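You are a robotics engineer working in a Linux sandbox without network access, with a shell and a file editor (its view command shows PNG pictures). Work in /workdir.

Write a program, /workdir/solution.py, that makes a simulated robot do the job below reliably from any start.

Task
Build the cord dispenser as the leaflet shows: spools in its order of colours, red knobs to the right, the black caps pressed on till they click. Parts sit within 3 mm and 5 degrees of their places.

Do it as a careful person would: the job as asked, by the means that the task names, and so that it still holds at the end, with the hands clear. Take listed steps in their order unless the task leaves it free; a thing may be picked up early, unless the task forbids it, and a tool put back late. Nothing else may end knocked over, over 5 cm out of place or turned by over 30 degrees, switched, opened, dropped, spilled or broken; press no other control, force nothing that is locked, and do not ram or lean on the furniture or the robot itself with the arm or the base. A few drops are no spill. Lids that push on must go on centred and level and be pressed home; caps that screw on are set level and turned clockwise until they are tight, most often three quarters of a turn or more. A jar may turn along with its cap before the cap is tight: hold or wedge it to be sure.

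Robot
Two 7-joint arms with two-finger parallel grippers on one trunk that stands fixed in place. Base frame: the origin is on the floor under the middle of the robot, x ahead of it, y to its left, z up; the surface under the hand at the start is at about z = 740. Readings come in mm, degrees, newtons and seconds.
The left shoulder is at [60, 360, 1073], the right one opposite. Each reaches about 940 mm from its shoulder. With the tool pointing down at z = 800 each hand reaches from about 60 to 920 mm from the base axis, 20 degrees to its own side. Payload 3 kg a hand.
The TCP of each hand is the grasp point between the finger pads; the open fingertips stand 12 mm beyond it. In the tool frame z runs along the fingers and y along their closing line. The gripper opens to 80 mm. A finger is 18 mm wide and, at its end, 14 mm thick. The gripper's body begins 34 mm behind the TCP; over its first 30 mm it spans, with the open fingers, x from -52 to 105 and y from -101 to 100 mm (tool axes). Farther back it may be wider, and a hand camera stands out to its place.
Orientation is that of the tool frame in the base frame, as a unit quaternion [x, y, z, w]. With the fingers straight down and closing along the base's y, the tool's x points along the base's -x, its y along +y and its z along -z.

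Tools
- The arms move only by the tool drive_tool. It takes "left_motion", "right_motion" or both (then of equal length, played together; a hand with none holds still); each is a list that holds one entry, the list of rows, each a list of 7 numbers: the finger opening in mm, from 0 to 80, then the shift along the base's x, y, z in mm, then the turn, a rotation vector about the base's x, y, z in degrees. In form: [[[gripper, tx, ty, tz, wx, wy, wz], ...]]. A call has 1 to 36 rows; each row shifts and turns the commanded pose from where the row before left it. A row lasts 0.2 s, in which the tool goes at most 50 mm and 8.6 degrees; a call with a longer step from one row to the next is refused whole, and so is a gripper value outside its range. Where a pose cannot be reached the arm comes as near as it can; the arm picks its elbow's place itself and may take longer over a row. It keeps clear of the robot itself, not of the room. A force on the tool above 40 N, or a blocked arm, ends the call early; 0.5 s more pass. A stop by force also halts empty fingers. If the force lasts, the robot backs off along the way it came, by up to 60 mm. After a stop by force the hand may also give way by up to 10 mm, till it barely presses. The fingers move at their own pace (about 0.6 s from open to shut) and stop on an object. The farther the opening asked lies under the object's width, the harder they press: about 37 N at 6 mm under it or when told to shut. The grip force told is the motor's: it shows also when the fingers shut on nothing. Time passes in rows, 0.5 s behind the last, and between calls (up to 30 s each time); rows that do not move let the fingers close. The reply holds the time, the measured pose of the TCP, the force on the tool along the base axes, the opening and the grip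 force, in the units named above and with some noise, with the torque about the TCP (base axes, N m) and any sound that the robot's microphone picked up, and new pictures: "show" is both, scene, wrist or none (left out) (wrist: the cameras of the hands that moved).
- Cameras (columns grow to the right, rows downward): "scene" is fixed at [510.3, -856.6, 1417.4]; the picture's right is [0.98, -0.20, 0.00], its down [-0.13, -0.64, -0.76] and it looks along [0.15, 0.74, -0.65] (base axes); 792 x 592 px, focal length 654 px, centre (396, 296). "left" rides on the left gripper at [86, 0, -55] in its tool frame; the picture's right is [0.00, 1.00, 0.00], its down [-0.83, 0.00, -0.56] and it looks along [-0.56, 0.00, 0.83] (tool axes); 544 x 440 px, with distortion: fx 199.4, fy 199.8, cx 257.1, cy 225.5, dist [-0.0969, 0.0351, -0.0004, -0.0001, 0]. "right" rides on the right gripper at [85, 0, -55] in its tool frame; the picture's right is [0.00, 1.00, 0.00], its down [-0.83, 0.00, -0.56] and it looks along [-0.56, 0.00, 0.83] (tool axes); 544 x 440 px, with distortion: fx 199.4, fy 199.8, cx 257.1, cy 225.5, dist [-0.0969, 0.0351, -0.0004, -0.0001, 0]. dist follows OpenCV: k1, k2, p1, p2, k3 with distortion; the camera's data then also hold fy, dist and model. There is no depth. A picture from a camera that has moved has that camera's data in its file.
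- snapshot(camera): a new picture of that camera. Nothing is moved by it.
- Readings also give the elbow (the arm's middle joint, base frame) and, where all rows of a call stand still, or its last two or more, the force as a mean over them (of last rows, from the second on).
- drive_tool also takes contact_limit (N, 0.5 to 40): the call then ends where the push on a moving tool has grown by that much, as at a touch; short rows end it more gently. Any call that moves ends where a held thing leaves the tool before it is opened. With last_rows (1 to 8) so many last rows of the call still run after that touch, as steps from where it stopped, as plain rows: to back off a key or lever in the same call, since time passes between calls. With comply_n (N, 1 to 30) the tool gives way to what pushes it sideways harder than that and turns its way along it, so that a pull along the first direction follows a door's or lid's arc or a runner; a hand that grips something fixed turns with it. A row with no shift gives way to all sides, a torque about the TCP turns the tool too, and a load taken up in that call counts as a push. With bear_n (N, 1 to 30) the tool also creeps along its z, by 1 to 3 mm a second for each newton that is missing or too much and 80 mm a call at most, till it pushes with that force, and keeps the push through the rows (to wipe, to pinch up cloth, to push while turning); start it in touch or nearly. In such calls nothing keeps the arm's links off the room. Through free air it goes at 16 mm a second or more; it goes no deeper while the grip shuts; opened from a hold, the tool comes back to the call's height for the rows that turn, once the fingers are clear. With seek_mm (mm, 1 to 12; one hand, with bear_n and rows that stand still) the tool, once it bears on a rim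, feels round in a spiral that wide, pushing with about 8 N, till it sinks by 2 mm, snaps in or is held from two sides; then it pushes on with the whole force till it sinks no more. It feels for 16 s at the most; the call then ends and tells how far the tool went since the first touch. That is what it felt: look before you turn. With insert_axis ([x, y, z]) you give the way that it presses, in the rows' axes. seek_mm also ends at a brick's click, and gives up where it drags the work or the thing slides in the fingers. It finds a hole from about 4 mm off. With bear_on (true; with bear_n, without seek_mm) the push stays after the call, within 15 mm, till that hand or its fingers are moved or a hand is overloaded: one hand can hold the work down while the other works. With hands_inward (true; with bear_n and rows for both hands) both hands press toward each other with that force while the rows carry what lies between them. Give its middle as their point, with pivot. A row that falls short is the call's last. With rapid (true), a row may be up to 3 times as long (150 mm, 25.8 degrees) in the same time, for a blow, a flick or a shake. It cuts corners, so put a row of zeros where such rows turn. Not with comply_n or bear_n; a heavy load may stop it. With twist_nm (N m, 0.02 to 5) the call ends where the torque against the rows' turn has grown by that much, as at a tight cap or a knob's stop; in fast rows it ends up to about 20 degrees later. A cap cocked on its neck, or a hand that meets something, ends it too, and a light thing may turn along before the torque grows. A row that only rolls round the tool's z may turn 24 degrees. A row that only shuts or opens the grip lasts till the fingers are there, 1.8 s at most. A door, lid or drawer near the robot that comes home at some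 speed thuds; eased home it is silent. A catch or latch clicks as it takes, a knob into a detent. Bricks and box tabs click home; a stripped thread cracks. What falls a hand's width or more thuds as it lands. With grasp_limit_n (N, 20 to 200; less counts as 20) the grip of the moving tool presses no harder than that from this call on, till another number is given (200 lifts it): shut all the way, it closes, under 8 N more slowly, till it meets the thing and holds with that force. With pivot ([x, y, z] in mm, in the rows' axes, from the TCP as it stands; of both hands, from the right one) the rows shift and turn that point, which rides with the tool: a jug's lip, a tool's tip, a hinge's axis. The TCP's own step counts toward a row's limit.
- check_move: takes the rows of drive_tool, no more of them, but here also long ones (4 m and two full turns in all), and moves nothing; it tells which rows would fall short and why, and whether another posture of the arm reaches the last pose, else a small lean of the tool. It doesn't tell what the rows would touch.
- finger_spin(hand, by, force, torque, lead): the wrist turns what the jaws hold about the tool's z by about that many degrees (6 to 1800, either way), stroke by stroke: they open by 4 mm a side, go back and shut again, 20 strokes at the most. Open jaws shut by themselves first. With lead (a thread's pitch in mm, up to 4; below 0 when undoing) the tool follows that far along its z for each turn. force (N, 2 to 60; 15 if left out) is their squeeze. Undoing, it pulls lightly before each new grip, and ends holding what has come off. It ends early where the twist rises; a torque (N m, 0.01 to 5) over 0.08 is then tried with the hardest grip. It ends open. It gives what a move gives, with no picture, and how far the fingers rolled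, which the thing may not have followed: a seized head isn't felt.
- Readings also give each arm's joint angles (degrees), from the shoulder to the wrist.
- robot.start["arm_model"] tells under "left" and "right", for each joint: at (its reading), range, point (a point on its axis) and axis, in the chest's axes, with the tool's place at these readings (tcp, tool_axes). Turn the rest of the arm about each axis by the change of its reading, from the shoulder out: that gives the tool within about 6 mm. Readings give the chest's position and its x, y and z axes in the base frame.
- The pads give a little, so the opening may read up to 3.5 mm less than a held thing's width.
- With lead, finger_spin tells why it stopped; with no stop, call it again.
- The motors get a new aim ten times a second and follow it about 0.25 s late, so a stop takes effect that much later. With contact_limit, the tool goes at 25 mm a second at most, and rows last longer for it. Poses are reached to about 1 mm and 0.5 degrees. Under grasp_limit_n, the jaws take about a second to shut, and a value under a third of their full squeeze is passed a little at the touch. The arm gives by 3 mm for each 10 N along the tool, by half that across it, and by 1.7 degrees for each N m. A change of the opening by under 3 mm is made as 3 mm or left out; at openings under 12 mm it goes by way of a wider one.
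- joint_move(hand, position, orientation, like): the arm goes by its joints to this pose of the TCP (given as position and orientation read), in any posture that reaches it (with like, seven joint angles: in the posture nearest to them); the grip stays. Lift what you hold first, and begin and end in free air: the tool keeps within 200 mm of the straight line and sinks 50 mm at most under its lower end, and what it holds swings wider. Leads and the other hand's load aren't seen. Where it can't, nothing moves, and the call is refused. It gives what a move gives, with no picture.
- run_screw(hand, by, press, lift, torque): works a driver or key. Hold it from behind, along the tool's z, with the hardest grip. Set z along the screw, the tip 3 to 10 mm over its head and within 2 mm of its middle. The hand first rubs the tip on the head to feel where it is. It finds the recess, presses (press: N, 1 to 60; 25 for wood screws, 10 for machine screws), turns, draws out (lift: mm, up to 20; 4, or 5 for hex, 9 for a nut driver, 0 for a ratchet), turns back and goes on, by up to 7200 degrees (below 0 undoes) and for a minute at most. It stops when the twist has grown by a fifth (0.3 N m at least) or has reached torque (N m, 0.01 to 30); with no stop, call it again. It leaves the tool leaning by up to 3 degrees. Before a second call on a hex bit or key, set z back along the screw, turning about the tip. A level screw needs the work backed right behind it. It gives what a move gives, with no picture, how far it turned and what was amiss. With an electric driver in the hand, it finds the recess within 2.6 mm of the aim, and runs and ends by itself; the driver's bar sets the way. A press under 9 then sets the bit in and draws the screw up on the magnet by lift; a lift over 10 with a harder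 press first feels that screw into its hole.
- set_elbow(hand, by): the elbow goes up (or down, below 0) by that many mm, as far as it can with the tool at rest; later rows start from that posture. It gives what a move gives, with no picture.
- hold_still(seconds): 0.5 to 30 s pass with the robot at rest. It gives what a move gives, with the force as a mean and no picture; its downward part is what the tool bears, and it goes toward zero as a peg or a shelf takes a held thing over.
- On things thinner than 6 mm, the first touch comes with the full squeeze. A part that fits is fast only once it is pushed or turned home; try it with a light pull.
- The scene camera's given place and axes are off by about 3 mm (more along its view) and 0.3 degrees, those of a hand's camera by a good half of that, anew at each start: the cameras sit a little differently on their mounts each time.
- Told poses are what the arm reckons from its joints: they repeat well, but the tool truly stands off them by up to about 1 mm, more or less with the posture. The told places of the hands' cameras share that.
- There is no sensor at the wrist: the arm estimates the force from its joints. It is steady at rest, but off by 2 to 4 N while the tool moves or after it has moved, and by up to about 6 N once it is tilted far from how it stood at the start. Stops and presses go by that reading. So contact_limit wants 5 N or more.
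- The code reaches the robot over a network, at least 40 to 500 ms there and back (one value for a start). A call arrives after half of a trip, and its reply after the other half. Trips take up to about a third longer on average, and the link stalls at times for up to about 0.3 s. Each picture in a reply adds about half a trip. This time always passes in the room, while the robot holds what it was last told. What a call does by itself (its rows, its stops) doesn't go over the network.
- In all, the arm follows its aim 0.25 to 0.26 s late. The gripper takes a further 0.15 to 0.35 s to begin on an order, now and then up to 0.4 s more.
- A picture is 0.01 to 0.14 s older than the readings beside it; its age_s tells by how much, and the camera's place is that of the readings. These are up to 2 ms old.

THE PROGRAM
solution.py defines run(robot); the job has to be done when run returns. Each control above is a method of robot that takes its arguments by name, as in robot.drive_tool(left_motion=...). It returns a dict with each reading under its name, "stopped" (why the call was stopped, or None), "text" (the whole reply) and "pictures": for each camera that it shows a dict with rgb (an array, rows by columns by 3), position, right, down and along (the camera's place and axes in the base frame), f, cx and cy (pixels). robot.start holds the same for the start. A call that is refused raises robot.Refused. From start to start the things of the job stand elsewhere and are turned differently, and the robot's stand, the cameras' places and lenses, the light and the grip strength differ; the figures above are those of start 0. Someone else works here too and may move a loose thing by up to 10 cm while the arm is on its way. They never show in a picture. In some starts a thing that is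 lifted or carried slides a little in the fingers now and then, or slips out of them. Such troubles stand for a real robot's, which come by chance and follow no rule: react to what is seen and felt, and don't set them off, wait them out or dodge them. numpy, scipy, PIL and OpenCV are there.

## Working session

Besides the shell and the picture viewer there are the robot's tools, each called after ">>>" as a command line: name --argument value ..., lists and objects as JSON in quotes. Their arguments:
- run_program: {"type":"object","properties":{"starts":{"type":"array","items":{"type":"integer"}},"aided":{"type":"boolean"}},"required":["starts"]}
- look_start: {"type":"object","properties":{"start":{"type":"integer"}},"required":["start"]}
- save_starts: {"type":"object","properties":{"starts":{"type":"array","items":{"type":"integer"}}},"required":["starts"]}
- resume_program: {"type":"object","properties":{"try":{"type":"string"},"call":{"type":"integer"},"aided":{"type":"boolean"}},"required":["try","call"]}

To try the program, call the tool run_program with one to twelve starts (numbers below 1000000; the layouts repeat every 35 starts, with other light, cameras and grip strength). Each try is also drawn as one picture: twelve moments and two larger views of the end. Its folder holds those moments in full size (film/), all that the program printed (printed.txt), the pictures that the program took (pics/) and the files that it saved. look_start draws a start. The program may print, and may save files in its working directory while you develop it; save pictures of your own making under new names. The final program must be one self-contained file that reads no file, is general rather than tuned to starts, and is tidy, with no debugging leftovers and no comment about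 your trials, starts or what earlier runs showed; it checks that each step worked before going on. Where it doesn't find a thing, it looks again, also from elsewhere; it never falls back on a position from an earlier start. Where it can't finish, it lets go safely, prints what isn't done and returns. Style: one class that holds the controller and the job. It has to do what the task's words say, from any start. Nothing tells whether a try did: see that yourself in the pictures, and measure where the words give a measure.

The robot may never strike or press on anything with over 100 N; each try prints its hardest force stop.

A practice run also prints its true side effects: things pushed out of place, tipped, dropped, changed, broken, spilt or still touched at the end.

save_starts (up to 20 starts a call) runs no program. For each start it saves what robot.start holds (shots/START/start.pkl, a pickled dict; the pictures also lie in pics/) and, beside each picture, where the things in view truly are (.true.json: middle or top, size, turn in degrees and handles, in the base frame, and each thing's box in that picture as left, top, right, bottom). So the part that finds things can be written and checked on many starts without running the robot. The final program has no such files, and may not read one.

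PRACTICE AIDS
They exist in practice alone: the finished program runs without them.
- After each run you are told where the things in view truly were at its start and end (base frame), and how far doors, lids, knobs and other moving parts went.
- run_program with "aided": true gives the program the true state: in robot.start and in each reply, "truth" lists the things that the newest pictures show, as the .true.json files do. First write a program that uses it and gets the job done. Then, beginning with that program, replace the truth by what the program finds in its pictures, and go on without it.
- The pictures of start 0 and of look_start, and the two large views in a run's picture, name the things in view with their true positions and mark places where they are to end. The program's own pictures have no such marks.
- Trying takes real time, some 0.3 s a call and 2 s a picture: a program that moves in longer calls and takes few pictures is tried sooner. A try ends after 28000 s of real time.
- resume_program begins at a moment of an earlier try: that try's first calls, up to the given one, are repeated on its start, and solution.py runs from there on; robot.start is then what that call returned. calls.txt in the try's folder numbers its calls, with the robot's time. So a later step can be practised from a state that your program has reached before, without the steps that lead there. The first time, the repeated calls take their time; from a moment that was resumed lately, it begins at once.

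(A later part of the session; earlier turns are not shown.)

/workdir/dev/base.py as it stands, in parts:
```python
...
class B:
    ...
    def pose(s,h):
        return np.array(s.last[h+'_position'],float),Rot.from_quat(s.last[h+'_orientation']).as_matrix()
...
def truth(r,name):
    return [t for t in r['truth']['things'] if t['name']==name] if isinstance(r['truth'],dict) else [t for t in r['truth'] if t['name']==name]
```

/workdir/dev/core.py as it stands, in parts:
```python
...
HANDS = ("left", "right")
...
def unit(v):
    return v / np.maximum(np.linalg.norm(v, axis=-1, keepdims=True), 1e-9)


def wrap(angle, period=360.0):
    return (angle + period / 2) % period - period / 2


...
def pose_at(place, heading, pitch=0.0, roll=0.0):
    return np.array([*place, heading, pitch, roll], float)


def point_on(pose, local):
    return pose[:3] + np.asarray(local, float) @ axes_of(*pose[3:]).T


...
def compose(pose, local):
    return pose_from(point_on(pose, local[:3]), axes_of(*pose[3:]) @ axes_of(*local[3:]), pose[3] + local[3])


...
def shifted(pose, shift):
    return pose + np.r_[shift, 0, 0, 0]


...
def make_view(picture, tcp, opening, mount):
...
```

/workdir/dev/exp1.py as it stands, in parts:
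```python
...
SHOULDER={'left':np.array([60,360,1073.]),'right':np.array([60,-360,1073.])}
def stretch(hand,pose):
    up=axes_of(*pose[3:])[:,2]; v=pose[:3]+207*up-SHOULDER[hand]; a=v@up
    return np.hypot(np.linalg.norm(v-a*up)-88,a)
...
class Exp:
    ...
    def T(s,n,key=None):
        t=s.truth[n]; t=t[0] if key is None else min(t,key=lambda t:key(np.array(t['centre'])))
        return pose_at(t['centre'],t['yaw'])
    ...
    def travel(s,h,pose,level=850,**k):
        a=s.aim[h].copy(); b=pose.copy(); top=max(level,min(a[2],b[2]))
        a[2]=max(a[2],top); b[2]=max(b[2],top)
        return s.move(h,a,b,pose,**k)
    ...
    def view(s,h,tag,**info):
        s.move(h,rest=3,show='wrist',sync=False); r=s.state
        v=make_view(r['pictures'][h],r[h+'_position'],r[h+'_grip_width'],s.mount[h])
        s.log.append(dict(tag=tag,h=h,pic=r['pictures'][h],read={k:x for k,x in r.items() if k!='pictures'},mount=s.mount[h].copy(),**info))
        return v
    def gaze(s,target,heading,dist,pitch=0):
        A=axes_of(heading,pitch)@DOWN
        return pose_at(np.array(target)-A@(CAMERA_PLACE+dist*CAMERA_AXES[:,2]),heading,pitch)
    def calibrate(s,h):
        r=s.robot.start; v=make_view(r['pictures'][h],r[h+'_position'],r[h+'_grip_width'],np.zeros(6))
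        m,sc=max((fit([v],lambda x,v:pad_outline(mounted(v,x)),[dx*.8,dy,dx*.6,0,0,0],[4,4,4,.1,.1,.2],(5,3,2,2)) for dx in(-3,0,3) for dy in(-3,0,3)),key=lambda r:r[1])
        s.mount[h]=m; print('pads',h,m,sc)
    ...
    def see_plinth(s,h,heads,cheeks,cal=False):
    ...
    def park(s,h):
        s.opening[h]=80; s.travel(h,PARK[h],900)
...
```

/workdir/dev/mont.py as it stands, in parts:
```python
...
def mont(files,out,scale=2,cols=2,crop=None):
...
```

```bash
cd /workdir; cat dev/mont.py dev/m2.py; grep -n "def " dev/vis.py; cat shots/0/pics/*right*.true.json | head -c 3000; ls shots/0/pics; ls runs/013_start0
```

```text
import cv2,sys,numpy as np
def mont(files,out,scale=2,cols=2,crop=None):
    ims=[]
    for f in files:
        im=cv2.imread(f) if isinstance(f,str) else f
        if crop: im=im[crop[1]:crop[3],crop[0]:crop[2]]
        im=cv2.resize(im,None,fx=scale,fy=scale,interpolation=cv2.INTER_CUBIC if scale>=1 else cv2.INTER_AREA)
        if isinstance(f,str): cv2.putText(im,f.split('/')[-1][:-4],(5,18),0,0.6,(0,0,255),2)
        ims.append(im)
    h=max(i.shape[0] for i in ims); w=max(i.shape[1] for i in ims)
    ims=[cv2.copyMakeBorder(i,0,h-i.shape[0],0,w-i.shape[1],0) for i in ims]
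    while len(ims)%cols: ims.append(np.zeros_like(ims[0]))
    cv2.imwrite(out,np.vstack([np.hstack(ims[i:i+cols]) for i in range(0,len(ims),cols)]))
if __name__=='__main__':
    out=sys.argv[1]; scale=float(sys.argv[2]); cols=int(sys.argv[3]); crop=eval(sys.argv[4])
    mont(sys.argv[5:],out,scale,cols,crop)
import pickle,sys
sys.path.insert(0,'dev')
from vis import *
from mont import mont
def grid(im,ur,vr,res,step=5):
    im=np.ascontiguousarray(im[:,:,::-1])
    for a in np.arange(np.ceil(ur[0]/step)*step,ur[1],step):
        x=int(round((a-ur[0])/res)); cv2.line(im,(x,0),(x,6 if a%10 else 10),(0,255,0),1)
        if a%10==0: cv2.putText(im,'%d'%a,(x-10,22),0,0.38,(0,255,0),1)
    for a in np.arange(np.ceil(min(vr)/step)*step,max(vr),step):
        y=int(round((a-vr[0])/res)); cv2.line(im,(0,y),(6 if a%10 else 10,y),(0,255,0),1)
        if a%10==0: cv2.putText(im,'%d'%a,(12,y+4),0,0.38,(0,255,0),1)
    return im
def bright(im,g=1.8): return np.clip(im.astype(float)*g,0,255).astype(np.uint8)
if __name__=='__main__':
    st=14
    d=pickle.load(open(f'runs/004_start{st}/data.pkl','rb')); x=pickle.load(open(f'w/cal{st}.pkl','rb'))
    E=[e for e in d if e['tag']=='plinth' and e['h']=='right']
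    R=rz(x[2]); c=np.array([x[0],x[1],0]); out=[]
    for i in (4,5):
        v=View(E[i]['pic'],x[10:]); print((v.p-c)@R)
        ur=(-70,70); vr=(-785,-755)
        out.append(grid(bright(v.ortho(c+R@[66,0,0],R[:,1],[0,0,-1],ur,vr,0.1)),ur,vr,0.1))
    v=View(E[5]['pic'],x[10:]); ur=(-70,70); vr=(50,98)
    out.append(grid(bright(v.ortho(c+[0,0,x[5]],R[:,1],R[:,0],ur,vr,0.1)),ur,vr,0.1))
    cv2.imwrite('w/a.png',np.vstack(out))
5:    def __init__(s,pic,cal=None):
11:    def set(s,cal):
14:    def project(s,P):
19:    def ray(s,uv):
26:    def onplane(s,uv,z,n=(0,0,1)):
29:    def sample(s,uv,img=None):
34:    def ortho(s,O,U,V,ur,vr,res=0.2):
39:def free(uv):
45:def seg(a,b,n,m=0.04):
48:def measure(v,P,T,N,pol,W,thr=2.,chan=None):
63:def fit(views,model,x,prior,Ws=(8,5,3,2,2),calidx=None,verbose=False,freeidx=None,thr=2.):
67:    def setc(x):
74:        def res(x):
86:def draw(v,P,M=None,k=3,crop=None):
{"time_s": 0.0, "things": [{"name": "dispenser plinth", "centre": [749.0, -135.0, 757.0], "size": [184.0, 128.0, 35.0], "yaw": -86.0, "tilt": 0, "foot_top_z": [740.0, 775.0], "box": [305, 212, 397, 268]}, {"name": "dispenser cheek", "centre": [783.0, -372.0, 781.0], "size": [9.0, 100.0, 61.0], "yaw": -87.0, "tilt": 0, "foot_top_z": [751.0, 812.0], "box": [240, 238, 249, 286]}, {"name": "dispenser cheek", "centre": [786.0, -452.0, 781.0], "size": [9.0, 100.0, 61.0], "yaw": -87.0, "tilt": 0, "foot_top_z": [751.0, 812.0], "box": [201, 239, 217, 286]}, {"name": "cherry cord spool", "centre": [767.0, 80.0, 765.0], "size": [29.0, 29.0, 44.0], "yaw": 0.0, "tilt": 90, "foot_top_z": [750.0, 781.0], "box": [421, 242, 445, 255]}, {"name": "tangerine cord spool", "centre": [705.0, 160.0, 765.0], "size": [29.0, 29.0, 44.0], "yaw": 0.0, "tilt": 90, "foot_top_z": [750.0, 781.0], "box":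 [465, 221, 499, 234]}, {"name": "canary cord spool", "centre": [829.0, 80.0, 765.0], "size": [29.0, 29.0, 44.0], "yaw": 0.0, "tilt": 90, "foot_top_z": [750.0, 781.0], "box": [409, 261, 433, 273]}, {"name": "fern cord spool", "centre": [705.0, 80.0, 765.0], "size": [29.0, 29.0, 44.0], "yaw": 0.0, "tilt": 90, "foot_top_z": [750.0, 781.0], "box": [433, 221, 462, 234]}, {"name": "cobalt cord spool", "centre": [829.0, 160.0, 765.0], "size": [29.0, 29.0, 44.0], "yaw": 0.0, "tilt": 90, "foot_top_z": [750.0, 781.0], "box": [437, 261, 463, 272]}, {"name": "iris cord spool", "centre": [767.0, 160.0, 765.0], "size": [29.0, 29.0, 44.0], "yaw": 0.0, "tilt": 90, "foot_top_z": [750.0, 781.0], "box": [450, 242, 479, 255]}, {"name": "spool rod", "centre": [634.0, -419.0, 767.0], "size": [20.0, 20.0, 188.0], "yaw": -177.0, "tilt": 90, "foot_top_z": [755.0, 779.0], "box": [168, 194, 267, 206]}, {"name": "spool rod", "centre": [689.0, -417.0, 767.0], "size": [20.0, 20.0, 188.0], "yaw": -177.0, "tilt": 90, "foot_top_z": [755.0, 779.0], "box": [175, 218, 267, 229]}, {"name": "rod cap", "centre": [644.0, 160.0, 761.0], "size": [20.0, 20.0, 18.0], "yaw": 180.0, "tilt": 90, "foot_top_z": [750.0, 772.0], "box": [489, 197, 510, 208]}, {"name": "rod cap", "centre": [644.0, 80.0, 761.0], "size": [20.0, 20.0, 18.0], "yaw": 180.0, "tilt": 90, "foot_top_z": [750.0, 772.0], "box": [452, 197, 469, 208]}, {"name": "spool board", "centre": [740.0, 120.0, 749.0], "size": [164.0, 244.0, 18.0], "yaw": -90.0, "tilt": 0, "foot_top_z": [740.0, 758.0], "box": [396, 187, 526, 272]}, {"name": "rod board", "centre": [730.0, -414.0, 753.0], "size": [210.0, 244.0, 27.0], "yaw": -87.0, "tilt": 0, "foot_top_z": [740.0, 767.0], "box": [165, 178, 272, 274]}, {"name": "spool pack", "centre": [622.0, 375.0, 759.0], "size":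 [58.0, 44.0, 29.0], "yaw": -95.0, "tilt": 0, "foot_top_z": [745.0, 774.0]}]}000_left.json
000_left.png
000_left.true.json
000_right.json
000_right.png
000_right.true.json
000_scene.json
000_scene.png
000_scene.true.json
calls.txt
data.pkl
film
film.png
mark_front.pkl
mark_spools.pkl
pics
printed.txt
solution.py
```

View /workdir/start0/pics/000_scene.png

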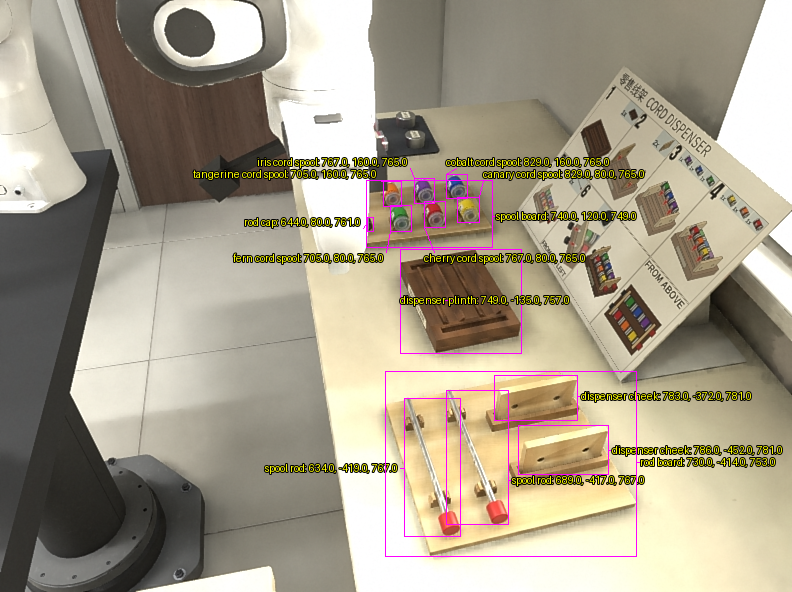

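```bash
cd /workdir; cat > dev/ld.py <<'E'
import pickle,sys
sys.path.insert(0,'/workdir/dev')
from core import *
from mont import mont
np.set_printoptions(precision=2,suppress=True,linewidth=200)
def load(run):
    d=pickle.load(open(f'/workdir/runs/{run}/data.pkl','rb'))
    for e in d:
        r=e['read']; h=e['h']
        e['v']=make_view(e['pic'],r[h+'_position'],r[h+'_grip_width'],e['mount']); e['truth']=r.get('truth') or []
    return d
def bgr(v): return np.ascontiguousarray(v.rgb[:,:,::-1])
E
python3 -c "
import sys; sys.path.insert(0,'dev')
from ld import *
d=load('013_start0')
print([(i,e['tag']) for i,e in enumerate(d)])
idx=[i for i,e in enumerate(d) if e.get('name')=='cherry']
print(idx)
mont([bgr(d[i]['v']) for i in idx]+[bgr(d[-1]['v'])],'w/a.png',1.4,3,(100,90,430,400))
"

```

```text
[(0, 'overview'), (1, 'overview'), (2, 'overview'), (3, 'leaflet'), (4, 'edge'), (5, 'plinth'), (6, 'plinth'), (7, 'plinth'), (8, 'cheek'), (9, 'cheek'), (10, 'cheek held0'), (11, 'cheek held'), (12, 'plinth'), (13, 'plinth'), (14, 'cheek'), (15, 'cheek'), (16, 'cheek held0'), (17, 'cheek held'), (18, 'cheeks in'), (19, 'plinth'), (20, 'plinth'), (21, 'plinth'), (22, 'spool'), (23, 'spool'), (24, 'spool held0'), (25, 'spool held'), (26, 'spool placed'), (27, 'spool'), (28, 'spool'), (29, 'spool held0'), (30, 'spool held'), (31, 'spool placed'), (32, 'spool'), (33, 'spool'), (34, 'spool held0'), (35, 'spool held'), (36, 'spool placed'), (37, 'spool'), (38, 'spool'), (39, 'spool held0'), (40, 'spool held'), (41, 'spool placed'), (42, 'spool'), (43, 'spool'), (44, 'spool held0'), (45, 'spool held'), (46, 'spool placed'), (47, 'spool far'), (48, 'spool endheld'), (49, 'spool'), (50, 'spool'), (51, 'spool held0'), (52, 'spool held'), (53, 'spool placed'), (54, 'plinth'), (55, 'plinth'),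 (56, 'plinth'), (57, 'plinth'), (58, 'rod'), (59, 'rod'), (60, 'rod held0'), (61, 'rod held1'), (62, 'rod front')]
[37, 38, 39, 40, 41]
```

View /workdir/w/a.png

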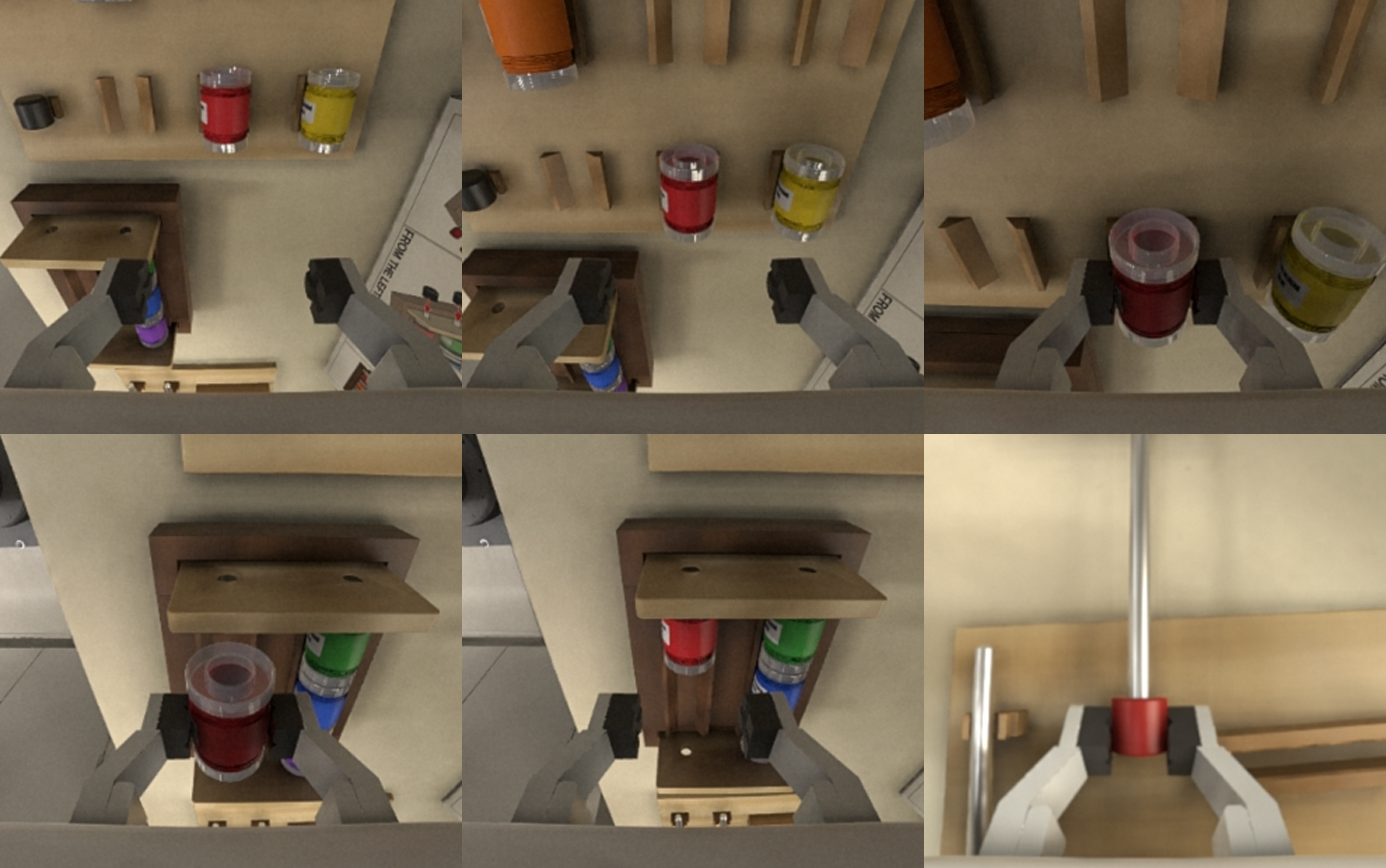

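```bash
cd /workdir
cat > solution.py <<'E'
import sys,pickle,traceback
sys.path.insert(0,'/workdir/dev')
from exp1 import *
def run(robot):
    s=Exp(robot)
    def near(h,pose):
        while stretch(h,pose)>700: pose=shifted(pose,5*unit((SHOULDER[h]-pose[:3])*[1,1,0]))
        pose[2]=max(pose[2],838)
        return pose
    def look(h,target,heads,dist,tag,**k):
        for hd in heads:
            s.travel(h,near(h,s.gaze(target,hd,dist)),838); s.view(h,tag,**k)
    try:
        for h in HANDS: s.calibrate(h)
        s.travel('right',pose_at((700,-430,970),0,-12)); s.view('right','overview')
        s.travel('left',pose_at((700,130,970),0,-12)); s.view('left','overview'); s.park('left')
        s.travel('right',pose_at((700,-140,970),0,-12)); s.view('right','overview')
        s.travel('right',pose_at((700,-220,920),0,28)); s.view('right','leaflet')
        s.see_plinth('right',(0,90,45),[],True)
        c=s.T('dispenser cheek',lambda p:-p[1]); hd=wrap(c[3]+90,180)
        look('right',c[:3]+[0,0,15],(hd+55,hd),170,'cheek')
        t=sorted(s.truth['spool rod'],key=lambda t:t['centre'][0])[1]; hd=wrap(t['yaw'],180)+90
        c=compose(pose_at(t['centre'],hd),pose_at((-85,0,0),0))
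        look('right',point_on(c,(60,0,0)),(hd-90,hd-150),170,'rod')
        s.park('right')
        for n in ('cherry','canary','iris'):
            look('left',s.T(n+' cord spool')[:3],(-20,-90),150,'spool',name=n)
        look('left',s.T('rod cap',lambda p:p[1])[:3],(-20,-90),140,'cap')
    except Exception: traceback.print_exc()
    pickle.dump(s.log,open('data.pkl','wb'))
E
df -h /workdir | tail -1
```

```text
/dev/vda        252G  2.1G   80G   3% /
```

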